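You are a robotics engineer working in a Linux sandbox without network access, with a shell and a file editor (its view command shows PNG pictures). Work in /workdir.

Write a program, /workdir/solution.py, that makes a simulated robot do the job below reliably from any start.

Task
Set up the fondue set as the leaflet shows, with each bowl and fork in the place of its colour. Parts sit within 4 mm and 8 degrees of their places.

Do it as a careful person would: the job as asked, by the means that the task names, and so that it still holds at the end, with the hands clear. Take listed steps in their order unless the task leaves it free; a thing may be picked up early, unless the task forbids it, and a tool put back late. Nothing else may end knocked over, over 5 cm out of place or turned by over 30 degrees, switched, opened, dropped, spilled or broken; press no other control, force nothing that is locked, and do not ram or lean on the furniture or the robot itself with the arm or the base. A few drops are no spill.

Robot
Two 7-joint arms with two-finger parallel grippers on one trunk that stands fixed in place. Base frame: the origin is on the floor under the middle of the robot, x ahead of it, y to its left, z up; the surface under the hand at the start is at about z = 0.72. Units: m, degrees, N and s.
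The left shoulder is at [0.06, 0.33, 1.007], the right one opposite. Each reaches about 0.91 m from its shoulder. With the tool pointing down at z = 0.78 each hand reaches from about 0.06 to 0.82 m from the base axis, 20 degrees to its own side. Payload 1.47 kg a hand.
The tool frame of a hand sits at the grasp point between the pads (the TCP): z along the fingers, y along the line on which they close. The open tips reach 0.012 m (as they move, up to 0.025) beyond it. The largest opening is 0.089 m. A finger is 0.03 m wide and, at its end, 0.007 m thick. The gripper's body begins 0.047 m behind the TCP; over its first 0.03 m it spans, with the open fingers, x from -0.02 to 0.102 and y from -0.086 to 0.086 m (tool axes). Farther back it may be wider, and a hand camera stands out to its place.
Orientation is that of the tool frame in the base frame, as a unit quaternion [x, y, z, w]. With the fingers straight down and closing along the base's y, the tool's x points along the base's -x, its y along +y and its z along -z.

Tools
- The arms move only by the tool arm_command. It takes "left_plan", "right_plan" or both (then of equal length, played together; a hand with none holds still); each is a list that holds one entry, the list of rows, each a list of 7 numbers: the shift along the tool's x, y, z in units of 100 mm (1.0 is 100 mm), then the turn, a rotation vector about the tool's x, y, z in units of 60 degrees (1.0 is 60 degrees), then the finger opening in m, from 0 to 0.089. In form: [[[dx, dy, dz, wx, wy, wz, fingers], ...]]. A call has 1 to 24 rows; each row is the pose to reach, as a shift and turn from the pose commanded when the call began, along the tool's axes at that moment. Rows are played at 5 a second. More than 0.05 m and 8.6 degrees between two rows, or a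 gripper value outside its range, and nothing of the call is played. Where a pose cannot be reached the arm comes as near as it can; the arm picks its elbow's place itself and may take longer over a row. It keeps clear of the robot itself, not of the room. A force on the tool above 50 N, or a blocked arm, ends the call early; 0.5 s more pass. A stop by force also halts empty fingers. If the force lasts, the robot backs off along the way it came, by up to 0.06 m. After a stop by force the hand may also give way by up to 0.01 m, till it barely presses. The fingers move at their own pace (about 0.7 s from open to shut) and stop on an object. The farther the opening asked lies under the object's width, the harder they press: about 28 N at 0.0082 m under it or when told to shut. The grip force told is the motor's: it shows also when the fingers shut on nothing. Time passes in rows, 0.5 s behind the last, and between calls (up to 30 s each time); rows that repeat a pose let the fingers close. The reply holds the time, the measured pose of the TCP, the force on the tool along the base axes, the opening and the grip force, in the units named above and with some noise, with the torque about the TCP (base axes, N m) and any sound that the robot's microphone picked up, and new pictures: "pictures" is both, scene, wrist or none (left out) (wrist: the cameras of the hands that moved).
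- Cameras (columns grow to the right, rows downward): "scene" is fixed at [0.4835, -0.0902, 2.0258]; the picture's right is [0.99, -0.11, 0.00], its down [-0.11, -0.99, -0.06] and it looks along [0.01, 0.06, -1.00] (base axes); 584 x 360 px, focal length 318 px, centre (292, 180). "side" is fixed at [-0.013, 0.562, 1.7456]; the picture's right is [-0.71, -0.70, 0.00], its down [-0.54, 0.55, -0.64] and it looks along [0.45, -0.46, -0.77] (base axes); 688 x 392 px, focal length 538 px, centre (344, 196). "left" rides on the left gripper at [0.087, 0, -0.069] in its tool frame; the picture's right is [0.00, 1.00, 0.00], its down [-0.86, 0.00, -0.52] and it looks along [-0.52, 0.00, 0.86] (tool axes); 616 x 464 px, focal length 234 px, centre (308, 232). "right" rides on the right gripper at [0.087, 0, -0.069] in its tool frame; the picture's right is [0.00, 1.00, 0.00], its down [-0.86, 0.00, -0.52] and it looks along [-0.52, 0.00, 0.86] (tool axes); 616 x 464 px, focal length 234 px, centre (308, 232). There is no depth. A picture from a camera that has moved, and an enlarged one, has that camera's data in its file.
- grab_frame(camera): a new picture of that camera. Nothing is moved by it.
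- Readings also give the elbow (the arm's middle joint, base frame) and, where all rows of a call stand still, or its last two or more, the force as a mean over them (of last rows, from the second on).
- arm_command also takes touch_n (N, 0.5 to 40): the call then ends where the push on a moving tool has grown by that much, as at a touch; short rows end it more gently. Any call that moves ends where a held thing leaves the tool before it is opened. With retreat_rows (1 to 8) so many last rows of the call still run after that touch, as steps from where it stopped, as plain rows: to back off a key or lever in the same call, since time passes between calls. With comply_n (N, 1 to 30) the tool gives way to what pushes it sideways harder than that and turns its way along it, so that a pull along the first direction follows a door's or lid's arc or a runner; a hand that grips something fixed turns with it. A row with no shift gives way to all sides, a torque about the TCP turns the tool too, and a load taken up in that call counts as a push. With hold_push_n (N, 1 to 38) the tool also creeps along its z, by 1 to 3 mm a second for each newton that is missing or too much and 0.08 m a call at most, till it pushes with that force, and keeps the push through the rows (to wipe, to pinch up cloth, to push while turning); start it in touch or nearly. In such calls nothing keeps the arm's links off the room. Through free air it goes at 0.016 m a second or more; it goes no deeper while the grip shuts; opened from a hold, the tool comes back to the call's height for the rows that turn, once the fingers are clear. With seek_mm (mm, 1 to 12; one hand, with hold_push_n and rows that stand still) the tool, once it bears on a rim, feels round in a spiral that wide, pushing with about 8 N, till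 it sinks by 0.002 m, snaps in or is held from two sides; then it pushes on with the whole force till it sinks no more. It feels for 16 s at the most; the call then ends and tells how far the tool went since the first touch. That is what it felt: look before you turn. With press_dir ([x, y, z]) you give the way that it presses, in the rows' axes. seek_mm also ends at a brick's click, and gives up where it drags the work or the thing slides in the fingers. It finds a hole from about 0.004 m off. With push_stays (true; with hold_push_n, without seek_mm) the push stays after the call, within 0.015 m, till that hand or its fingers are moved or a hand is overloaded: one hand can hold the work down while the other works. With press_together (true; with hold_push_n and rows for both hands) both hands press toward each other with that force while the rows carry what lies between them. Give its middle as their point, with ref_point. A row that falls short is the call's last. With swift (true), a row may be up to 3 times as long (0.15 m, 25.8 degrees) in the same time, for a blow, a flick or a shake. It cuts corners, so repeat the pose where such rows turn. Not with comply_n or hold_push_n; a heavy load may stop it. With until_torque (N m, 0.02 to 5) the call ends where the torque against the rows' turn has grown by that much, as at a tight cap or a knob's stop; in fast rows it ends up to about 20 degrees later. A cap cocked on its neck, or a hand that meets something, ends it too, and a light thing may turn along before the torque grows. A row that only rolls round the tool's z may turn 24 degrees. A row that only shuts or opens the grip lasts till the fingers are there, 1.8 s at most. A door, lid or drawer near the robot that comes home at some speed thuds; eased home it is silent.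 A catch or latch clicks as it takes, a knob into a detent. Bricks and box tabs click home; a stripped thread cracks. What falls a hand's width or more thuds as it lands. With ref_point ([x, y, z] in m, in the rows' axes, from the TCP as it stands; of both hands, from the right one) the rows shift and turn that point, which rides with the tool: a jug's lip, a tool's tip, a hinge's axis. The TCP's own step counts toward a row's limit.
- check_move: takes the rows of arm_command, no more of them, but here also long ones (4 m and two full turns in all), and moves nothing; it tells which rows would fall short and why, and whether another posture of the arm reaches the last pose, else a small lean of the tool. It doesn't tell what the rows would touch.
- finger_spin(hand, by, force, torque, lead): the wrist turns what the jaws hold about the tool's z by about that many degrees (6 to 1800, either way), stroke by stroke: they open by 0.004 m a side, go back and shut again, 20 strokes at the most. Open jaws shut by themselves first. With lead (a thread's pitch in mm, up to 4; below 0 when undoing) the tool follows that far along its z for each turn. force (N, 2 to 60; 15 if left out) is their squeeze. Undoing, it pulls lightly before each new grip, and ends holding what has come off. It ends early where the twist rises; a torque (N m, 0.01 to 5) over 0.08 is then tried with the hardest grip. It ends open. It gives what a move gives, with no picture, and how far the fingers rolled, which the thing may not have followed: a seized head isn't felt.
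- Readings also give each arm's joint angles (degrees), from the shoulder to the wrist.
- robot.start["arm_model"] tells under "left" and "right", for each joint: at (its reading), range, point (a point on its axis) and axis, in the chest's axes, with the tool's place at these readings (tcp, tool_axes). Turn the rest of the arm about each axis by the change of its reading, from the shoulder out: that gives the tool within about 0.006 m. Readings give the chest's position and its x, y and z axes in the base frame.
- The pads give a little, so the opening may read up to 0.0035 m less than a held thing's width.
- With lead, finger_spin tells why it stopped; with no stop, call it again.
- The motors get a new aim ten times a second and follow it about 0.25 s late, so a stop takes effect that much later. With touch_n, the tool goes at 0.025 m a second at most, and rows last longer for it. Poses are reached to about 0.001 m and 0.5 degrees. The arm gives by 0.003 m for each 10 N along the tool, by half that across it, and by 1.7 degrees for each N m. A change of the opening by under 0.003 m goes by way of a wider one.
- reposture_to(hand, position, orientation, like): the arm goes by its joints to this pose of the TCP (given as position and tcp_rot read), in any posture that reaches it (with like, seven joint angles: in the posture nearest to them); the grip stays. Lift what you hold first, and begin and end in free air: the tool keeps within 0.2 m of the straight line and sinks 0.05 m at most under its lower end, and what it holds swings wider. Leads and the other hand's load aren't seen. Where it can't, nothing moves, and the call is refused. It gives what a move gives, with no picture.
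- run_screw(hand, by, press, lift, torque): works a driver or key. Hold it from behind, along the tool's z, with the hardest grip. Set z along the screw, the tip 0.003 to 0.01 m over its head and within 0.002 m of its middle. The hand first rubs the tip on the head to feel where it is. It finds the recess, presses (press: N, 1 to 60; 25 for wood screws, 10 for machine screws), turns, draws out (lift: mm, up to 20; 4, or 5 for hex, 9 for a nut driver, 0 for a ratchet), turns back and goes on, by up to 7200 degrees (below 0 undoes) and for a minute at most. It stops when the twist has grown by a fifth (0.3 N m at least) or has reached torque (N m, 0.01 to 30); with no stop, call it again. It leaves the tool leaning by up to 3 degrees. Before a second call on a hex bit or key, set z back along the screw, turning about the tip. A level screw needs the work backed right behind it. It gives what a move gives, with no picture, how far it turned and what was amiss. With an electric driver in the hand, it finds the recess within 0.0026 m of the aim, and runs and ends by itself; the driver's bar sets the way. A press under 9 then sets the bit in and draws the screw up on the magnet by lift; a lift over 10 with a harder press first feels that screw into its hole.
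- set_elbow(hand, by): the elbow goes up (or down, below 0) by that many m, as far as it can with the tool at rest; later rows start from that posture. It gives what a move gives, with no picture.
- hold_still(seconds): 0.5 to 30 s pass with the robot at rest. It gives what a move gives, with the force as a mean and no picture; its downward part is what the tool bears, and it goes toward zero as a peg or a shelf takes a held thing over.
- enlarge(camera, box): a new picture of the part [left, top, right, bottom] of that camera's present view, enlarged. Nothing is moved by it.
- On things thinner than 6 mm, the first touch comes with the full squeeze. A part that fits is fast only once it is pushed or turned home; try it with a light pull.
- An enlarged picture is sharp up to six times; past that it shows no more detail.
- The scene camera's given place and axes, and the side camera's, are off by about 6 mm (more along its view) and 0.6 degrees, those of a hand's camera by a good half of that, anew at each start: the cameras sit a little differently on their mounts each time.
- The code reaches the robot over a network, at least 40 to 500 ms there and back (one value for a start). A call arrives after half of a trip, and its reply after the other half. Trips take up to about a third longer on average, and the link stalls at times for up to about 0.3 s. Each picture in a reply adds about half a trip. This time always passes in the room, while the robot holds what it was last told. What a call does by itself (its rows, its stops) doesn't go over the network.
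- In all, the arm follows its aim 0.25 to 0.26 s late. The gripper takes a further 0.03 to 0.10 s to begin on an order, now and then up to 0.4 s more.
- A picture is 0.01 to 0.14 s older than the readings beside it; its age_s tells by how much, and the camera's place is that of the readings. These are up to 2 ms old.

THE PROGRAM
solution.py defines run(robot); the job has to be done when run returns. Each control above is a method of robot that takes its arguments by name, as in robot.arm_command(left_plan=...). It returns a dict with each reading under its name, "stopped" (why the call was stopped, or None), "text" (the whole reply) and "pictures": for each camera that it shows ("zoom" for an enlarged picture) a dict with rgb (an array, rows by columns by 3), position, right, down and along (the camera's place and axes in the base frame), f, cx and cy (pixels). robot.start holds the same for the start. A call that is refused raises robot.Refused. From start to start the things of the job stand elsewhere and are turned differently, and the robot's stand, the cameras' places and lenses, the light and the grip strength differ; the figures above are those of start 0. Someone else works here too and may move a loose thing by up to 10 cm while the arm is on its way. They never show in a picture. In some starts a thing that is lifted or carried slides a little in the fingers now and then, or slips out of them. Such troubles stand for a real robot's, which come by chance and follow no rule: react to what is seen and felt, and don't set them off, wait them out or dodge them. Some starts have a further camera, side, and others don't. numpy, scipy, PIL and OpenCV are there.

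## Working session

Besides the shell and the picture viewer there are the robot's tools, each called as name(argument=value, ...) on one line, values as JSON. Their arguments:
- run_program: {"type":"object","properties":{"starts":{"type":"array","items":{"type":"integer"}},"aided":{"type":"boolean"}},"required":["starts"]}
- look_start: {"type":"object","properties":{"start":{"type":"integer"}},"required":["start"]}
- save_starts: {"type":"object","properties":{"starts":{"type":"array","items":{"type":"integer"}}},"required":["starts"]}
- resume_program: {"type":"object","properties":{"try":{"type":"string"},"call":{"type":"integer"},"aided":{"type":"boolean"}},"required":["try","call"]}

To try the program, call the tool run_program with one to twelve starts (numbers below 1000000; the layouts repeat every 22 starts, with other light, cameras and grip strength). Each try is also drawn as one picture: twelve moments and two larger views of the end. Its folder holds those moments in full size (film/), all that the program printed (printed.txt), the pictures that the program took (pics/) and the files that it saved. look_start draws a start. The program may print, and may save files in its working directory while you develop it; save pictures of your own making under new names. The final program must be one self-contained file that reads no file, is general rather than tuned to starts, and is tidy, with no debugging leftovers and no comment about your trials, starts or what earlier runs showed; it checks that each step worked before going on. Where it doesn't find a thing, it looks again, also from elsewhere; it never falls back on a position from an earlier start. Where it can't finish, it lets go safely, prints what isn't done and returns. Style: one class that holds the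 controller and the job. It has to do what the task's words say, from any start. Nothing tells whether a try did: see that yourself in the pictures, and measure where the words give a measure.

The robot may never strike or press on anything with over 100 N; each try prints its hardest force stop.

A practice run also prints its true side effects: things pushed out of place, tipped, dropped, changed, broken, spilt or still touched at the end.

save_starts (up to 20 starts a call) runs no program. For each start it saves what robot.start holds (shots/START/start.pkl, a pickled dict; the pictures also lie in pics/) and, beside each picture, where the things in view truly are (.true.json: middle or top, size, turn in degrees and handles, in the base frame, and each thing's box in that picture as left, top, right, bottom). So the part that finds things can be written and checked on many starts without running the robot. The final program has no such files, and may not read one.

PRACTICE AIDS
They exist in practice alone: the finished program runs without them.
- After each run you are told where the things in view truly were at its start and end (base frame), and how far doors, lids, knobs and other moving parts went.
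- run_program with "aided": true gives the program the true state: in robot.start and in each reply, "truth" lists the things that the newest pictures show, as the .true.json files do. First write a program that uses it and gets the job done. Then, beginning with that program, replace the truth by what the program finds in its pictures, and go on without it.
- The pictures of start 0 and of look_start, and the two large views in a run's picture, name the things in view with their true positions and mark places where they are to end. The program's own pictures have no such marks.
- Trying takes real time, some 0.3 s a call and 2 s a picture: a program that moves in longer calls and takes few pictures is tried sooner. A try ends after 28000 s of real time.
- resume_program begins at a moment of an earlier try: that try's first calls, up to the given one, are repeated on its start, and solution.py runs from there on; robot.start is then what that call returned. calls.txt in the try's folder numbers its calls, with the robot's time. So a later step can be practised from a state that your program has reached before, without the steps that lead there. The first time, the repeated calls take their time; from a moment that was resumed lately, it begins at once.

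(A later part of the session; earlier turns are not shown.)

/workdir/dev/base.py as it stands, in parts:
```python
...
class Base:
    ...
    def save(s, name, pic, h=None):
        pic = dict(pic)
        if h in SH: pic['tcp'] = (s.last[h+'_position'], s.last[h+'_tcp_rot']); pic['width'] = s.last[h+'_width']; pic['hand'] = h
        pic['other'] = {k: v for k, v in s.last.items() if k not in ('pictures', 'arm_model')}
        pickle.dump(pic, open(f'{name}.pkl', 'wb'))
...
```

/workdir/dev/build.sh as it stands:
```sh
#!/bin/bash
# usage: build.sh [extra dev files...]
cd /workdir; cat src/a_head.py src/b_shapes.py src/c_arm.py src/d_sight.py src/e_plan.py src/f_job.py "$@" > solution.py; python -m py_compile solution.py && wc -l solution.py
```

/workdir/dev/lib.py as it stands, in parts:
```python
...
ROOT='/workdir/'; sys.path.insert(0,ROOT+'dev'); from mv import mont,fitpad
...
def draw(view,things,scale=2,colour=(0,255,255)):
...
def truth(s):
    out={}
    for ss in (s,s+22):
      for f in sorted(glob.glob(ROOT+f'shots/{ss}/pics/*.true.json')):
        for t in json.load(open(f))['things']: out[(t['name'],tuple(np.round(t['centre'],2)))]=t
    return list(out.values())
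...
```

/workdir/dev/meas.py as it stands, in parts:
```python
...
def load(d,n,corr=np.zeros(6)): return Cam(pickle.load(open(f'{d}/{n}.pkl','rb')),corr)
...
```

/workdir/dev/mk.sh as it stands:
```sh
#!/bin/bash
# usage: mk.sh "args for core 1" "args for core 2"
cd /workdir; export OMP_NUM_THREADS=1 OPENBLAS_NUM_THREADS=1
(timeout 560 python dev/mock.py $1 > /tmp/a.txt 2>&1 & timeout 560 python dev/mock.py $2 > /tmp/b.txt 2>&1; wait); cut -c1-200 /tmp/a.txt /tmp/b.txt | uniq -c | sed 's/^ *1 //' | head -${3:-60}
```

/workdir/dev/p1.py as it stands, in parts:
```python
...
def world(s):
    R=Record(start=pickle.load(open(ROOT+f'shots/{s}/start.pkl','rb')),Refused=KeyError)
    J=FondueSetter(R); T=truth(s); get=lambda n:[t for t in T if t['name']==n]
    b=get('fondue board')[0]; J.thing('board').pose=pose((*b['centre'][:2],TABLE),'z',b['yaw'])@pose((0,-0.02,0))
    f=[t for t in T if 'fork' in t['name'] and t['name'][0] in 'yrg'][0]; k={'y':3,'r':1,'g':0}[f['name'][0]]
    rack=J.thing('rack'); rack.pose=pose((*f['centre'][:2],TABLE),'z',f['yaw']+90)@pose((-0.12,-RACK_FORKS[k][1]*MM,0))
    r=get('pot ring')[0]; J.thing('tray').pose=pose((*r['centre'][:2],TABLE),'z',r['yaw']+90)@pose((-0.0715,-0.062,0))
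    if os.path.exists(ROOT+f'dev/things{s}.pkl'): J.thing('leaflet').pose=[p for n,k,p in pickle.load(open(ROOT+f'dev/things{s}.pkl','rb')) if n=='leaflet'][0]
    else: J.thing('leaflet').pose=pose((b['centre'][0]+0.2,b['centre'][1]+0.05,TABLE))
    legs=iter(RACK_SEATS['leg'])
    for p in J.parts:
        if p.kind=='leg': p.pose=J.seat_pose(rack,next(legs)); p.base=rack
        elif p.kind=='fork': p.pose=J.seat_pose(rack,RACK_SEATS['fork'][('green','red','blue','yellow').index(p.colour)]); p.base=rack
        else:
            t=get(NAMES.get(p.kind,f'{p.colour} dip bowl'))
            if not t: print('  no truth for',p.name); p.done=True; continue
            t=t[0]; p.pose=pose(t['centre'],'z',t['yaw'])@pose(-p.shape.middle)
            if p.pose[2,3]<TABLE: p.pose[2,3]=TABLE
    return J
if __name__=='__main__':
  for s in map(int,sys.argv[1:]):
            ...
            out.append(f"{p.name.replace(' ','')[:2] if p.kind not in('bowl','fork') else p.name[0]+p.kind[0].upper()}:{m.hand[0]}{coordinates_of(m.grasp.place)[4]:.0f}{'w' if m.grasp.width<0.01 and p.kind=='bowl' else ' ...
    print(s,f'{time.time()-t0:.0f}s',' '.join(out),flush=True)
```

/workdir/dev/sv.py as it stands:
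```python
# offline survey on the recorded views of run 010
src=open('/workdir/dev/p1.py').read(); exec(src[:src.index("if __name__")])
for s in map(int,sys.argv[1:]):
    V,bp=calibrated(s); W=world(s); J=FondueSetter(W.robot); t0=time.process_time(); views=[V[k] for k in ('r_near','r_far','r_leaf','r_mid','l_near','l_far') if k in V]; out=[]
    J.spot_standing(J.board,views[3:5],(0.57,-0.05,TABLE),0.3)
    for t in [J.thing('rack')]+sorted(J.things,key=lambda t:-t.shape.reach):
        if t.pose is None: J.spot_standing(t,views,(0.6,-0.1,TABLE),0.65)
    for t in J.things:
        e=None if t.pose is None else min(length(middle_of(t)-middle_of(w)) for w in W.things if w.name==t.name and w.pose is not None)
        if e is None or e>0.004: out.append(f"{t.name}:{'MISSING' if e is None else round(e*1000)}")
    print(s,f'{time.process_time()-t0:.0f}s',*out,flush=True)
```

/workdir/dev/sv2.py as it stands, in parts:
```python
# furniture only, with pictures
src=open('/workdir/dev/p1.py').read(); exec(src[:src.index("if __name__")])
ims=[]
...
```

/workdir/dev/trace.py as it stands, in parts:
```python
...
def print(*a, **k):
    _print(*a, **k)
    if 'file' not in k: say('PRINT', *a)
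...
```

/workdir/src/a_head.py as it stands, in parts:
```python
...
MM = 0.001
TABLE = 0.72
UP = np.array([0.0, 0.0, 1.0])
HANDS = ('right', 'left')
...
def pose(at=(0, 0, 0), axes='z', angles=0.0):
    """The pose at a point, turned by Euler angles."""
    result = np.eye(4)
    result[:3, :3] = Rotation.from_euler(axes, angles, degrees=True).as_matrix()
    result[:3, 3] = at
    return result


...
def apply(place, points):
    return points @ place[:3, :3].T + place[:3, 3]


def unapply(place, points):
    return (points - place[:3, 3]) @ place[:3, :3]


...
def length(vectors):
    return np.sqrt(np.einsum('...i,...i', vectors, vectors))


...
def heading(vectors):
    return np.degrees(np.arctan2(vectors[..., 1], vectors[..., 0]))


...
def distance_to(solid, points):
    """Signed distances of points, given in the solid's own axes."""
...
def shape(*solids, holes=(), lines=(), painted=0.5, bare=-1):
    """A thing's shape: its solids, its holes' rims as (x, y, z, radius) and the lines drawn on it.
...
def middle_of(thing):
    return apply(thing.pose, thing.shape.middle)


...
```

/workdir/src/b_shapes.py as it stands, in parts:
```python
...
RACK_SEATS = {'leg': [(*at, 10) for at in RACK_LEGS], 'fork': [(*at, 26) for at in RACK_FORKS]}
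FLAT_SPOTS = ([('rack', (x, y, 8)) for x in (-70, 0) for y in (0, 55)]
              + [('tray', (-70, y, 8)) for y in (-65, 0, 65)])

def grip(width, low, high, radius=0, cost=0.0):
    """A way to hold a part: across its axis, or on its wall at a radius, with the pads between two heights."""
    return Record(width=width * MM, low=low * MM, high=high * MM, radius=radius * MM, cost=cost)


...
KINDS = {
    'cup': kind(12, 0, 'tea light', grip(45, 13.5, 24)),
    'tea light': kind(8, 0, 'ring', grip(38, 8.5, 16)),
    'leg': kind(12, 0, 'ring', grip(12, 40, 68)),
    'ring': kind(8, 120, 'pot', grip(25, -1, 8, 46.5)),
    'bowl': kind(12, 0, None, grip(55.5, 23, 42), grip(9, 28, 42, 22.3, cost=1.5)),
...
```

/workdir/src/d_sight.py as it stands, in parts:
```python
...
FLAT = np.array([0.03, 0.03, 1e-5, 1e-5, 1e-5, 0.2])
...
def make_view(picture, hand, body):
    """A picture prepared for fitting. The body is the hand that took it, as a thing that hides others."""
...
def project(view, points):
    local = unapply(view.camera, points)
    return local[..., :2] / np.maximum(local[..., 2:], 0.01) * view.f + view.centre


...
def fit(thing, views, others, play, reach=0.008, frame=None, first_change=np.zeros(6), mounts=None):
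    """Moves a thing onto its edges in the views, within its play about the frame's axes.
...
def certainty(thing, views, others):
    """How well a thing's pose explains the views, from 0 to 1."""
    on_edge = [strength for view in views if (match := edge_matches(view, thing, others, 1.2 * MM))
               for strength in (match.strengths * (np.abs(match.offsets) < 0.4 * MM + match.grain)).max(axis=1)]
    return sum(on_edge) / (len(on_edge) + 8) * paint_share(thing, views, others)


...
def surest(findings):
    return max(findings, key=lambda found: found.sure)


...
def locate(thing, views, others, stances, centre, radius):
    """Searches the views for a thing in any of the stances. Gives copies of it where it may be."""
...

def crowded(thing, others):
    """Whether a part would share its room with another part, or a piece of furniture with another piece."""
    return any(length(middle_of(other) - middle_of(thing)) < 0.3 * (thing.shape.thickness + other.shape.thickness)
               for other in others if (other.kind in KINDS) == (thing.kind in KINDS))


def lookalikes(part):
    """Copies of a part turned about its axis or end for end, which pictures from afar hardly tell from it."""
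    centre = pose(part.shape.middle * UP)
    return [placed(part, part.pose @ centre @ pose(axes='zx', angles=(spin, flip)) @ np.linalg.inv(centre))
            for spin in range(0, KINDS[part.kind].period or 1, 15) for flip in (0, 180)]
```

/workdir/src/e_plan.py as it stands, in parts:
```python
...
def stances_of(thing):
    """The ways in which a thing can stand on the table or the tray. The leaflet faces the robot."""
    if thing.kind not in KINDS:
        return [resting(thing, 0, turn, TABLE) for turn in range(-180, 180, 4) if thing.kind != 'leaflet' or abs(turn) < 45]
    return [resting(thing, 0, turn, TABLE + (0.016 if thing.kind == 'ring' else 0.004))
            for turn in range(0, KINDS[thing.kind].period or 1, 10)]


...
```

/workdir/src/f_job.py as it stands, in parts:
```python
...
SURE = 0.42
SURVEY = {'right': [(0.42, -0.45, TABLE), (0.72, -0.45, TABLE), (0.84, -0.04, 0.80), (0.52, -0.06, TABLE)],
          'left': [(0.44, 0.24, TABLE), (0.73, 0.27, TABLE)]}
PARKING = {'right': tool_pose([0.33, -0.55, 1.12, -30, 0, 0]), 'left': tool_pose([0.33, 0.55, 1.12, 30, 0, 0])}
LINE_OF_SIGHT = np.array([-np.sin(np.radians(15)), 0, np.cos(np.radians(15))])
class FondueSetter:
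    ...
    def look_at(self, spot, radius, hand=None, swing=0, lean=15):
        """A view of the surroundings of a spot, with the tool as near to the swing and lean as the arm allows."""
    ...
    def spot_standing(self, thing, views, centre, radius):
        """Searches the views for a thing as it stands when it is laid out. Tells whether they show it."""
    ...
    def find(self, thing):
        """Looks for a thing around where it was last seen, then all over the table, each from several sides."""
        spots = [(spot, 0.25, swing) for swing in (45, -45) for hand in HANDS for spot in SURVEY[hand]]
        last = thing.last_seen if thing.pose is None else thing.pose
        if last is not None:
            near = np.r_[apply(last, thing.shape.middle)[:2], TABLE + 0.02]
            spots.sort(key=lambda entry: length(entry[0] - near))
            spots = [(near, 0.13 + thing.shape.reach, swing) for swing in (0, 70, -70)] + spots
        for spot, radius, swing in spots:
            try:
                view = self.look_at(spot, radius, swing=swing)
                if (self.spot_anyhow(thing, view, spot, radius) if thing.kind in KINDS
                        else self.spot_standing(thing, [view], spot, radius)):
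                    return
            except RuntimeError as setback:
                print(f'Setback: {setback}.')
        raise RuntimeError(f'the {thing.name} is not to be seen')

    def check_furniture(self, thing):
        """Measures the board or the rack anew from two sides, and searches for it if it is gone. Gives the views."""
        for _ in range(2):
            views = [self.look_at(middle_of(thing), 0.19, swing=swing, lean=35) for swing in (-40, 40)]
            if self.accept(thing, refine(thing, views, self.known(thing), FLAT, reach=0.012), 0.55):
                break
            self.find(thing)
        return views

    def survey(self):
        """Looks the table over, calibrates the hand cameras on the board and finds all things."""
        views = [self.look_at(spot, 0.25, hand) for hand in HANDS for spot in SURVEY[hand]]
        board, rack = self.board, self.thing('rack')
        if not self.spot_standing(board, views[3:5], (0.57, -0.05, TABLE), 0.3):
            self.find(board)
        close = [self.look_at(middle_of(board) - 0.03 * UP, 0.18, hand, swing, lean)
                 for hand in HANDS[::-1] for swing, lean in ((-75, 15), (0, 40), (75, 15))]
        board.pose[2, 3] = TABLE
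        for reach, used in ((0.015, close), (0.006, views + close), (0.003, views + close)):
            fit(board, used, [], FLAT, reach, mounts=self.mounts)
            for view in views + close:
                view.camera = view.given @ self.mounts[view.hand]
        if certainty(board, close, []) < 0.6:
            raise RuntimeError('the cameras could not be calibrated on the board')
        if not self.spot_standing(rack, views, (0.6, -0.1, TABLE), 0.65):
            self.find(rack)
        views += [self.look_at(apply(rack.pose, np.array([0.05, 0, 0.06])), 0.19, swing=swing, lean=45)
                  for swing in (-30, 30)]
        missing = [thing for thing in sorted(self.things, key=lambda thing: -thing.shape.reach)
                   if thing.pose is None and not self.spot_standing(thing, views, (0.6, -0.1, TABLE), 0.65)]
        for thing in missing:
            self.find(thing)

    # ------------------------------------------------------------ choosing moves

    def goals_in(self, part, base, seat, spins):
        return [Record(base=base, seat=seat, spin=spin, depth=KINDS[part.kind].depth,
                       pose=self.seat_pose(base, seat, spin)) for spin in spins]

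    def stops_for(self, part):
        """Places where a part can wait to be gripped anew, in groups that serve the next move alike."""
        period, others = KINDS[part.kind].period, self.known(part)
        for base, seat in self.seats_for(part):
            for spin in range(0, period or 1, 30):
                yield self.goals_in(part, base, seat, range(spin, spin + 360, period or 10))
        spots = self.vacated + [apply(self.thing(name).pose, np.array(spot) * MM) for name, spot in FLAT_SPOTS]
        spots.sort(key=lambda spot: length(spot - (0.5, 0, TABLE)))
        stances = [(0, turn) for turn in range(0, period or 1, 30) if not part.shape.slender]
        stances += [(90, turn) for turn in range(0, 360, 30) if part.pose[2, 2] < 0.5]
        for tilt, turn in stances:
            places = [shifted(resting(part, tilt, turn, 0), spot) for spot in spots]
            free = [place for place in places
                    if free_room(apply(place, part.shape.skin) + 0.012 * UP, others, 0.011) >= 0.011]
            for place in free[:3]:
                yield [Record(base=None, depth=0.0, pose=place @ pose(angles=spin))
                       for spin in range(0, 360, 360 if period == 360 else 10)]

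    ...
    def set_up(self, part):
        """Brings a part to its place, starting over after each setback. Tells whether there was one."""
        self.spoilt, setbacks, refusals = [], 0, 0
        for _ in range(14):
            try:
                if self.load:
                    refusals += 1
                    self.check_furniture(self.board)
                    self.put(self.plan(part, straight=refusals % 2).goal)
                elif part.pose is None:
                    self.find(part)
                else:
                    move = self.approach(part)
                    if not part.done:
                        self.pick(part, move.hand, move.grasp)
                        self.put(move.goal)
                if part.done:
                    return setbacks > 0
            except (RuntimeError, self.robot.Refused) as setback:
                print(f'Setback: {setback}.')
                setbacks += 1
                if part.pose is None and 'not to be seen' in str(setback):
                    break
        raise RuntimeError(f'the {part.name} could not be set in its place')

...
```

View /tmp/m.png

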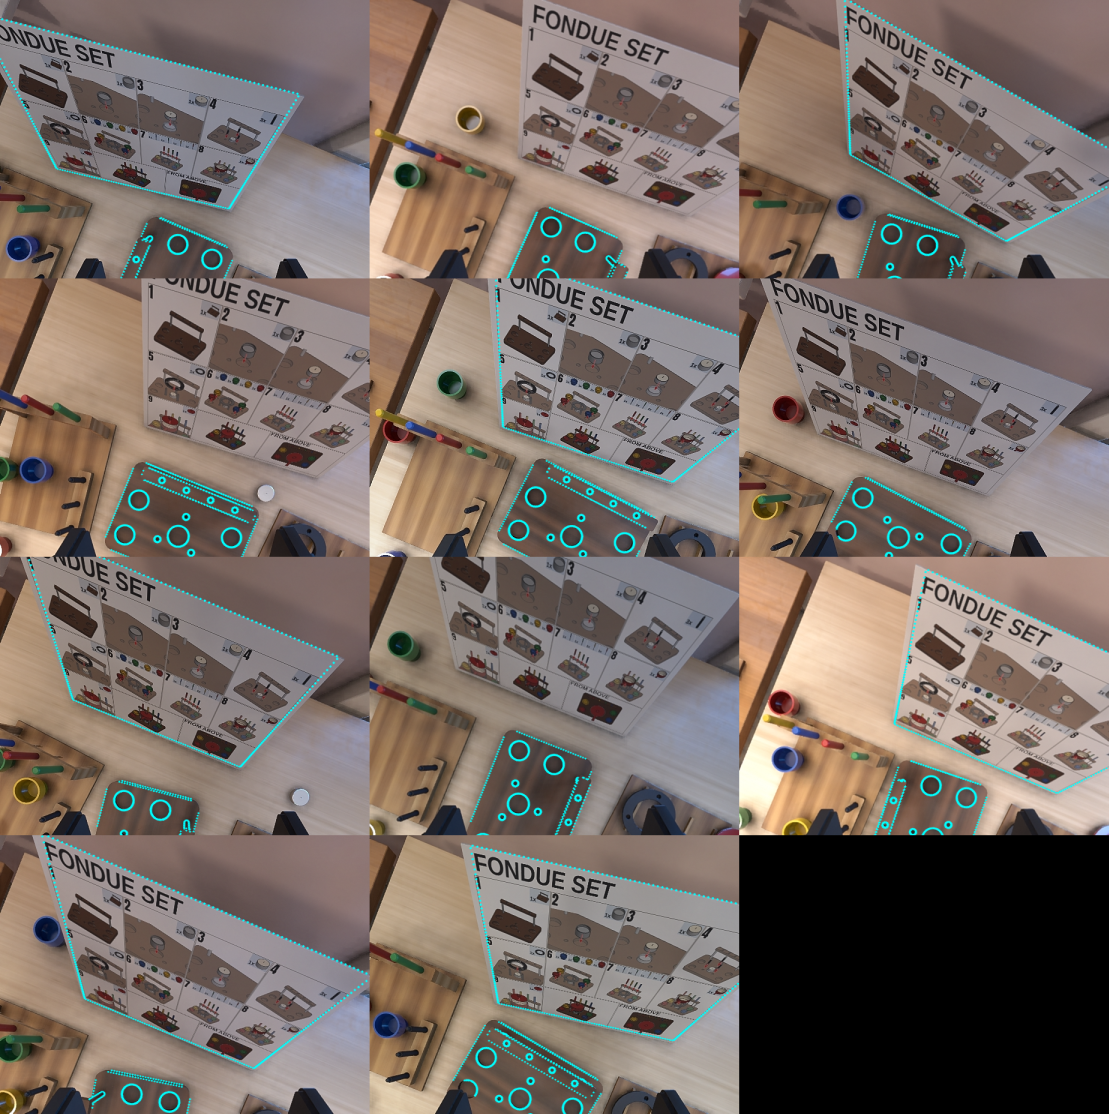

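```bash
cd /workdir; python - <<'E'
s=open('src/f_job.py').read()
a=s.index("SURVEY = "); b=s.index("PARKING = ")
s=s[:a]+'''# The spots that each hand looks at first, and the areas (middle, radius) in which things are sought first.
SURVEY = {'right': [(0.42, -0.45, TABLE), (0.72, -0.45, TABLE), (0.86, -0.10, 0.82), (0.52, -0.06, TABLE)],
          'left': [(0.44, 0.24, TABLE), (0.73, 0.27, TABLE), (0.86, 0.02, 0.82)]}
AREAS = {'board': ((0.57, -0.05, TABLE), 0.3), 'leaflet': ((0.88, -0.03, TABLE), 0.25)}
WHOLE_TABLE = ((0.6, -0.1, TABLE), 0.65)
'''+s[b:]
a=s.index("    def survey(self):"); b=s.index("    # ------------------------------------------------------------ choosing")
s=s[:a]+'''    def calibrate(self, views):
        """Corrects the mounts of the hand cameras, and so the views, by looking at the board from all sides."""
        close = [self.look_at(middle_of(self.board) - 0.03 * UP, 0.18, hand, swing, lean)
                 for hand in HANDS[::-1] for swing, lean in ((-75, 15), (0, 40), (75, 15))]
        for reach, used in ((0.015, close), (0.006, views + close), (0.003, views + close)):
            fit(self.board, used, [], FLAT, reach, mounts=self.mounts)
            for view in views + close:
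                view.camera = view.given @ self.mounts[view.hand]
        if certainty(self.board, close, []) < 0.6:
            raise RuntimeError('the cameras could not be calibrated on the board')

    def survey(self):
        """Looks the table over and finds all things."""
        views = [self.look_at(spot, 0.25, hand) for hand in HANDS for spot in SURVEY[hand]]
        for thing in [self.board, self.thing('leaflet'), self.thing('rack'),
                      *sorted(self.parts, key=lambda part: -part.shape.reach), self.thing('tray')]:
            found = self.spot_standing(thing, views, *AREAS.get(thing.kind, WHOLE_TABLE))
            if not found and thing.kind in ('board', 'leaflet', 'rack') and not self.find(thing):
                raise RuntimeError(f'the {thing.name} is not to be seen')
            if thing is self.board:
                self.calibrate(views)
            if thing.kind == 'rack':
                views += [self.look_at(apply(thing.pose, np.array([0.05, 0, 0.06])), 0.19, swing=swing, lean=45)
                          for swing in (-30, 30)]
        for thing in self.things:
            if thing.pose is None:
                self.find(thing)

'''+s[b:]
s=s.replace('''                        else self.spot_standing(thing, [view], spot, radius)):
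                    return
            except RuntimeError as setback:
                print(f'Setback: {setback}.')
        raise RuntimeError(f'the {thing.name} is not to be seen')
''','''                        else self.spot_standing(thing, [view], spot, radius)):
                    return True
            except RuntimeError as setback:
                print(f'Setback: {setback}.')
        return False
''')
s=s.replace('''"""Looks for a thing around where it was last seen, then all over the table, each from several sides."""''','''"""Looks for a thing around where it was last seen, then all over the table. Tells whether it is found."""''')
s=s.replace('''                break
            self.find(thing)
        return views
''','''                break
            if not self.find(thing):
                raise RuntimeError(f'the {thing.name} is not to be seen')
        return views
''')
s=s.replace('''                elif part.pose is None:
                    self.find(part)
                else:
''','''                elif part.pose is None and not self.find(part):
                    break
                else:
''')
s=s.replace('''                if part.pose is None and 'not to be seen' in str(setback):
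                    break
''','')
s=s.replace('''        spots = self.vacated + [apply(self.thing(name).pose, np.array(spot) * MM) for name, spot in FLAT_SPOTS]
''','''        spots = self.vacated + [apply(thing.pose, np.array(spot) * MM) for thing in others
                                for spot in FLAT_SPOTS.get(thing.kind, ())]
''')
open('src/f_job.py','w').write(s)
s=open('src/b_shapes.py').read()
a=s.index("FLAT_SPOTS = "); b=s.index("def grip(")
s=s[:a]+"FLAT_SPOTS = {'rack': [(x, y, 8) for x in (-70, 0) for y in (0, 55)], 'tray': [(-70, y, 8) for y in (-65, 0, 65)]}\n\n\n"+s[b:]
open('src/b_shapes.py','w').write(s)
s=open('dev/sv.py').read()
a=s.index("    J.spot_standing(J.board"); b=s.index("    for t in J.things:")
s=s[:a]+"""    for t in [J.board,J.thing('leaflet'),J.thing('rack'),*sorted(J.parts,key=lambda t:-t.shape.reach),J.thing('tray')]: J.spot_standing(t,views,*AREAS.get(t.kind,WHOLE_TABLE))
"""+s[b:]
s=s.replace("f\"{t.name}:{'MISSING' if e is None else round(e*1000)}\"","f\"{t.name}:{'MISSING' if e is None else (round(e*1000),middle_of(t).round(2).tolist()) if e>0.03 else round(e*1000)}\"")
open('dev/sv.py','w').write(s)
E
export OMP_NUM_THREADS=1 OPENBLAS_NUM_THREADS=1; (python dev/sv.py 0 1 2 3 4 > /tmp/a.txt 2>&1 & python dev/sv.py 5 6 7 8 9 10 > /tmp/b.txt 2>&1; wait); cat /tmp/a.txt /tmp/b.txt
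```

```text
0 75s leaflet:9 blue fork:MISSING yellow fork:MISSING
1 74s leaflet:(149, [0.9, -0.25, 0.86]) tray:MISSING leg:4
2 72s leaflet:7 cup:10 blue fork:MISSING
3 66s leaflet:(173, [1.09, -0.06, 0.86]) tray:MISSING yellow fork:MISSING
4 74s leaflet:9 leg:5 blue fork:5 green fork:7 red fork:5 lid:4
5 75s leaflet:8 yellow fork:MISSING pot:5
6 67s leaflet:9 red bowl:7 yellow fork:MISSING pot:6
7 69s leaflet:8 cup:(225, [0.52, -0.05, 0.73]) blue fork:MISSING yellow fork:MISSING
8 72s leaflet:(110, [0.87, -0.26, 0.86]) tray:MISSING cup:8 lid:4
9 75s leaflet:7 blue fork:MISSING yellow fork:MISSING pot:5 lid:12
10 67s leaflet:8 cup:4
```

```bash
cd /workdir; python - <<'E'
s=open('src/d_sight.py').read()
a=s.index("def crowded("); b=s.index("def lookalikes")
s=s[:a]+'''def crowded(thing, others):
    """Whether a thing would share its room with another."""
    middle = middle_of(thing)
    for other in others:
        slab = other.shape.solids[0]
        if (other.kind in KINDS) == (thing.kind in KINDS):
            if length(middle_of(other) - middle) < 0.3 * (thing.shape.thickness + other.shape.thickness):
                return True
        elif thing.kind in KINDS and distance_to(slab, unapply(other.pose @ slab.place, middle)) < -0.003:
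            return True
    return False


'''+s[b:]
open('src/d_sight.py','w').write(s)
E
cat > dev/leaf.py <<'E'
src=open('/workdir/dev/p1.py').read(); exec(src[:src.index("if __name__")])
ims=[]; out={}
for s in range(22):
    W=world(s); views=[]
    for ss in (s,s+22):
        if not os.path.exists(ROOT+f'shots/{ss}'): continue
        P=pickle.load(open(ROOT+f'shots/{ss}/start.pkl','rb'))['pictures']
        for k in P:
            if k in ('scene','side'):
                v=make_view(P[k],'left',Record(pose=np.eye(4),shape=Record(solids=[]))); v.rgb=P[k]['rgb']; v.k=k; views.append(v)
    t=W.thing('leaflet'); old=t.pose; t.pose=None
    F=locate(t,views,[W.board],stances_of(t),np.array((0.88,-0.03,TABLE)),0.25); f=surest(F); out[s]=f.pose
    print(s,len(views),round(f.sure,2),f.pose[:3,3].round(3),round(heading(f.pose[:3,0])),old[:2,3].round(3) if s<11 else '')
    v=views[0]; im=draw(v,[f],2); c=(project(v,middle_of(f))*2).astype(int); im=cv2.copyMakeBorder(im,200,200,200,200,0); ims.append(im[c[1]+200-150:c[1]+200+150,c[0]+200-100:c[0]+200+100])
pickle.dump(out,open(ROOT+'dev/leaflets.pkl','wb'))
while len(ims)%8: ims.append(0*ims[0])
save(np.vstack([np.hstack(ims[i:i+8]) for i in range(0,len(ims),8)]))
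E
export OMP_NUM_THREADS=1 OPENBLAS_NUM_THREADS=1; python dev/leaf.py
```

```text
0 4 0.64 [0.747 0.061 0.721] 8 [0.74  0.063]
1 4 0.47 [ 0.823 -0.145  0.725] 3 [ 0.815 -0.101]
2 4 0.56 [ 0.761 -0.05   0.723] -6 [ 0.751 -0.046]
3 4 0.48 [ 0.842 -0.122  0.73 ] 5 [ 0.847 -0.122]
4 4 0.44 [ 0.816 -0.096  0.751] 4 [ 0.828 -0.088]
5 4 0.66 [0.769 0.024 0.718] 4 [0.76  0.016]
6 4 0.55 [0.776 0.047 0.72 ] 1 [0.772 0.038]
7 4 0.56 [0.861 0.044 0.718] 2 [0.855 0.037]
8 4 0.57 [ 0.803 -0.147  0.723] -2 [ 0.8  -0.15]
9 4 0.45 [ 0.731 -0.01   0.732] -2 [ 0.735 -0.006]
10 4 0.49 [ 0.803 -0.083  0.717] 11 [ 0.796 -0.09 ]
11 4 0.48 [ 0.765 -0.04   0.705] 4 
12 4 0.49 [ 0.76  -0.059  0.725] 2 
13 4 0.61 [ 0.837 -0.033  0.727] -13 
14 4 0.64 [ 0.73  -0.028  0.726] -9 
15 4 0.63 [ 0.758 -0.036  0.727] 5 
16 4 0.49 [ 0.873 -0.036  0.729] 1 
17 4 0.55 [0.845 0.104 0.733] 0 
18 2 0.51 [ 0.724 -0.003  0.721] 6 
19 2 0.48 [ 0.719 -0.071  0.716] 11 
20 2 0.55 [ 0.689 -0.051  0.744] -2 
21 2 0.58 [ 0.712 -0.016  0.718] 3 
```

View /tmp/m.png

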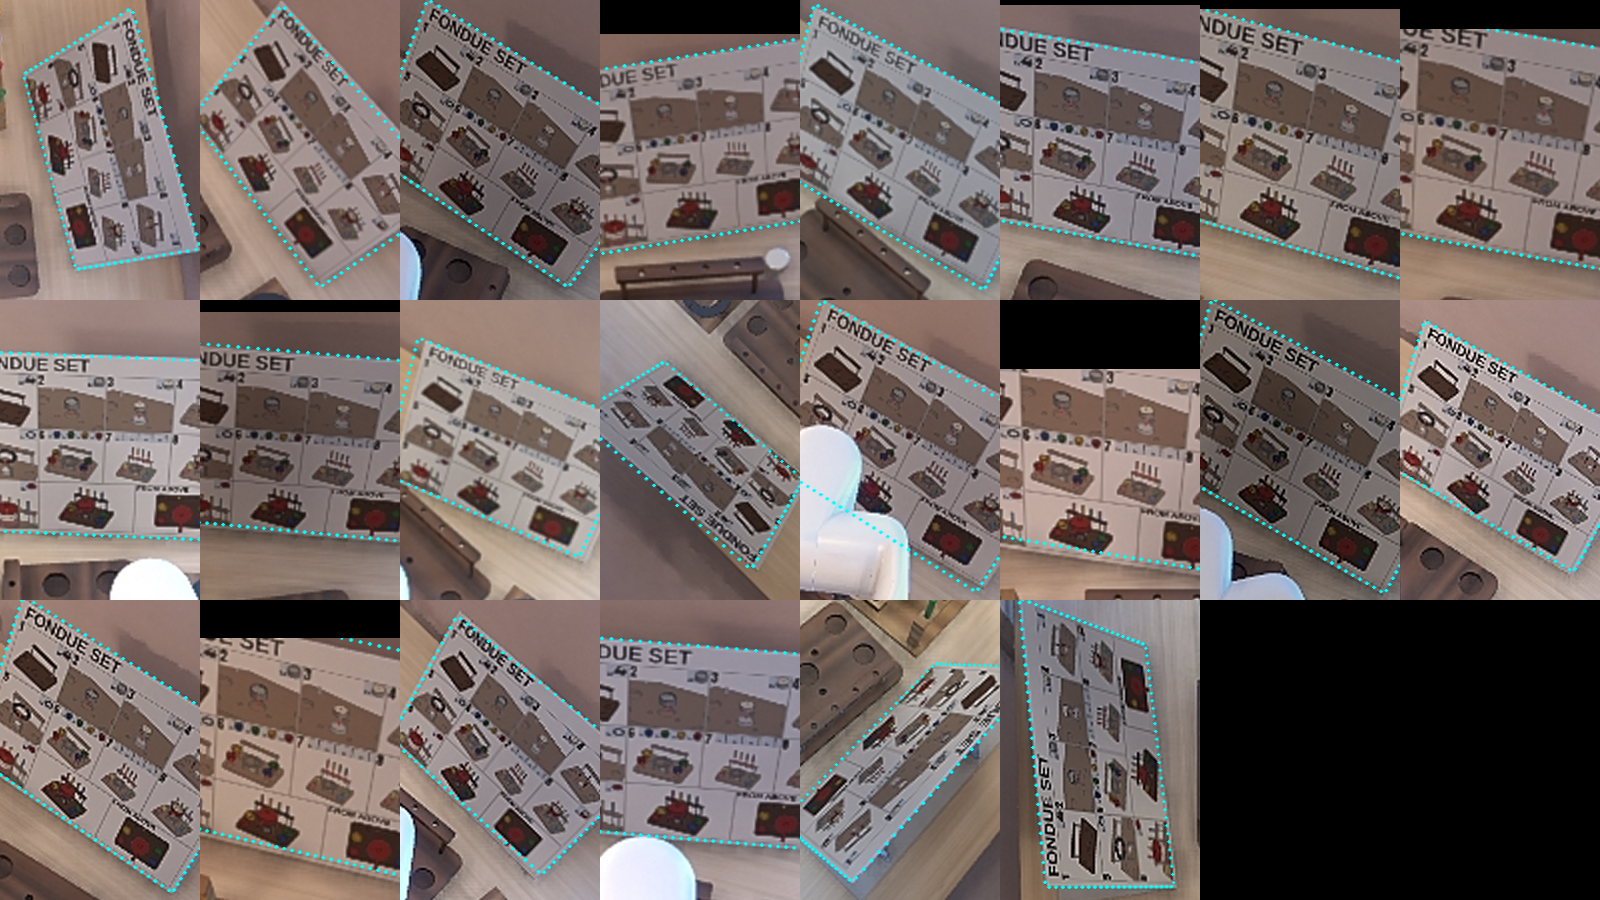

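```bash
cd /workdir; python - <<'E'
s=open('dev/p1.py').read()
a=s.index("    if os.path.exists(ROOT+f'dev/things"); b=s.index("    legs=iter(")
s=s[:a]+"    L=pickle.load(open(ROOT+'dev/leaflets.pkl','rb'))[s%22]; J.thing('leaflet').pose=pose((L[0,3]+(TABLE-L[2,3])*0.3,L[1,3],TABLE),'z',heading(L[:3,0]))\n"+s[b:]
s=s.replace("    print(s,f'{time.time()-t0:.0f}s',' '.join(out),flush=True)","    print(s,f'{time.time()-t0:.0f}s',' '.join(o for o in out if '!' in o or '>' in o or 'FAIL' in o or float(o.split('/')[1])>1.2),flush=True)")
open('dev/p1.py','w').write(s)
E
export OMP_NUM_THREADS=1 OPENBLAS_NUM_THREADS=1;(timeout 560 python dev/p1.py 0 1 2 3 4 5 6 7 8 9 10 > /tmp/p1a.txt 2>&1 & timeout 560 python dev/p1.py 11 12 13 14 15 16 17 18 19 20 21 > /tmp/p1b.txt 2>&1; wait); cat /tmp/p1a.txt /tmp/p1b.txt
```

```text
0 7s 
1 10s yB:l40w/5.0 rF:l-40/1.5
2 8s 
3 5s te:r40/1.5 gB:l30/2.7 bF:l-40/2.3 gF:l-40/1.4
4 11s gB:l30/2.0>> bF:l30/1.4>> gF:r-40/1.8 yF:l-50/2.0 rF:l-50/1.5
5 7s 
6 6s 
7 9s gB:l20/2.2 yB:l20/1.4
8 6s 
9 6s 
10 5s 
11 7s 
12 6s 
13 5s bF:l-40/1.7>> gF:r-40/1.8 yF:l30/1.6
14 6s 
15 7s 
16 14s yB:l20/1.3>>
17 6s bB:l20/1.4
18 5s 
19 5s 
20 6s 
21 5s 
```

```bash
cd /workdir; dev/mk.sh "1 4 16 3" "-d 0.15 0 5 13"
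```

```text
start 1
The fondue set is set up.
   215 calls 652s sim 65 pics, cpu 12s, wrong: []
start 4
The fondue set is set up.
   234 calls 683s sim 71 pics, cpu 12s, wrong: []
start 16
The fondue set is set up.
   218 calls 643s sim 68 pics, cpu 13s, wrong: []
start 3
The fondue set is set up.
   202 calls 595s sim 65 pics, cpu 7s, wrong: []
start 0
   DROP tea light 0 [ 0.419 -0.135  0.752]
Setback: the tea light slipped out of the fingers.
   DROP blue bowl 0 [0.603 0.003 0.765]
Setback: the blue bowl slipped out of the fingers.
     13 Setback: no hand can bring the blue bowl to its place.
Stopped: the blue bowl could not be set in its place.
Not done: blue bowl, green bowl, yellow bowl, red bowl, blue fork, green fork, yellow fork, red fork, pot, lid.
   113 calls 350s sim 43 pics, cpu 245s, wrong: ['blue bowl', 'green bowl', 'yellow bowl', 'red bowl', 'blue fork', 'green fork', 'yellow fork', 'red fork', 'pot', 'lid']
```

```bash
cd /workdir; dev/build.sh dev/trace.py
```

```text
1482 solution.py
```

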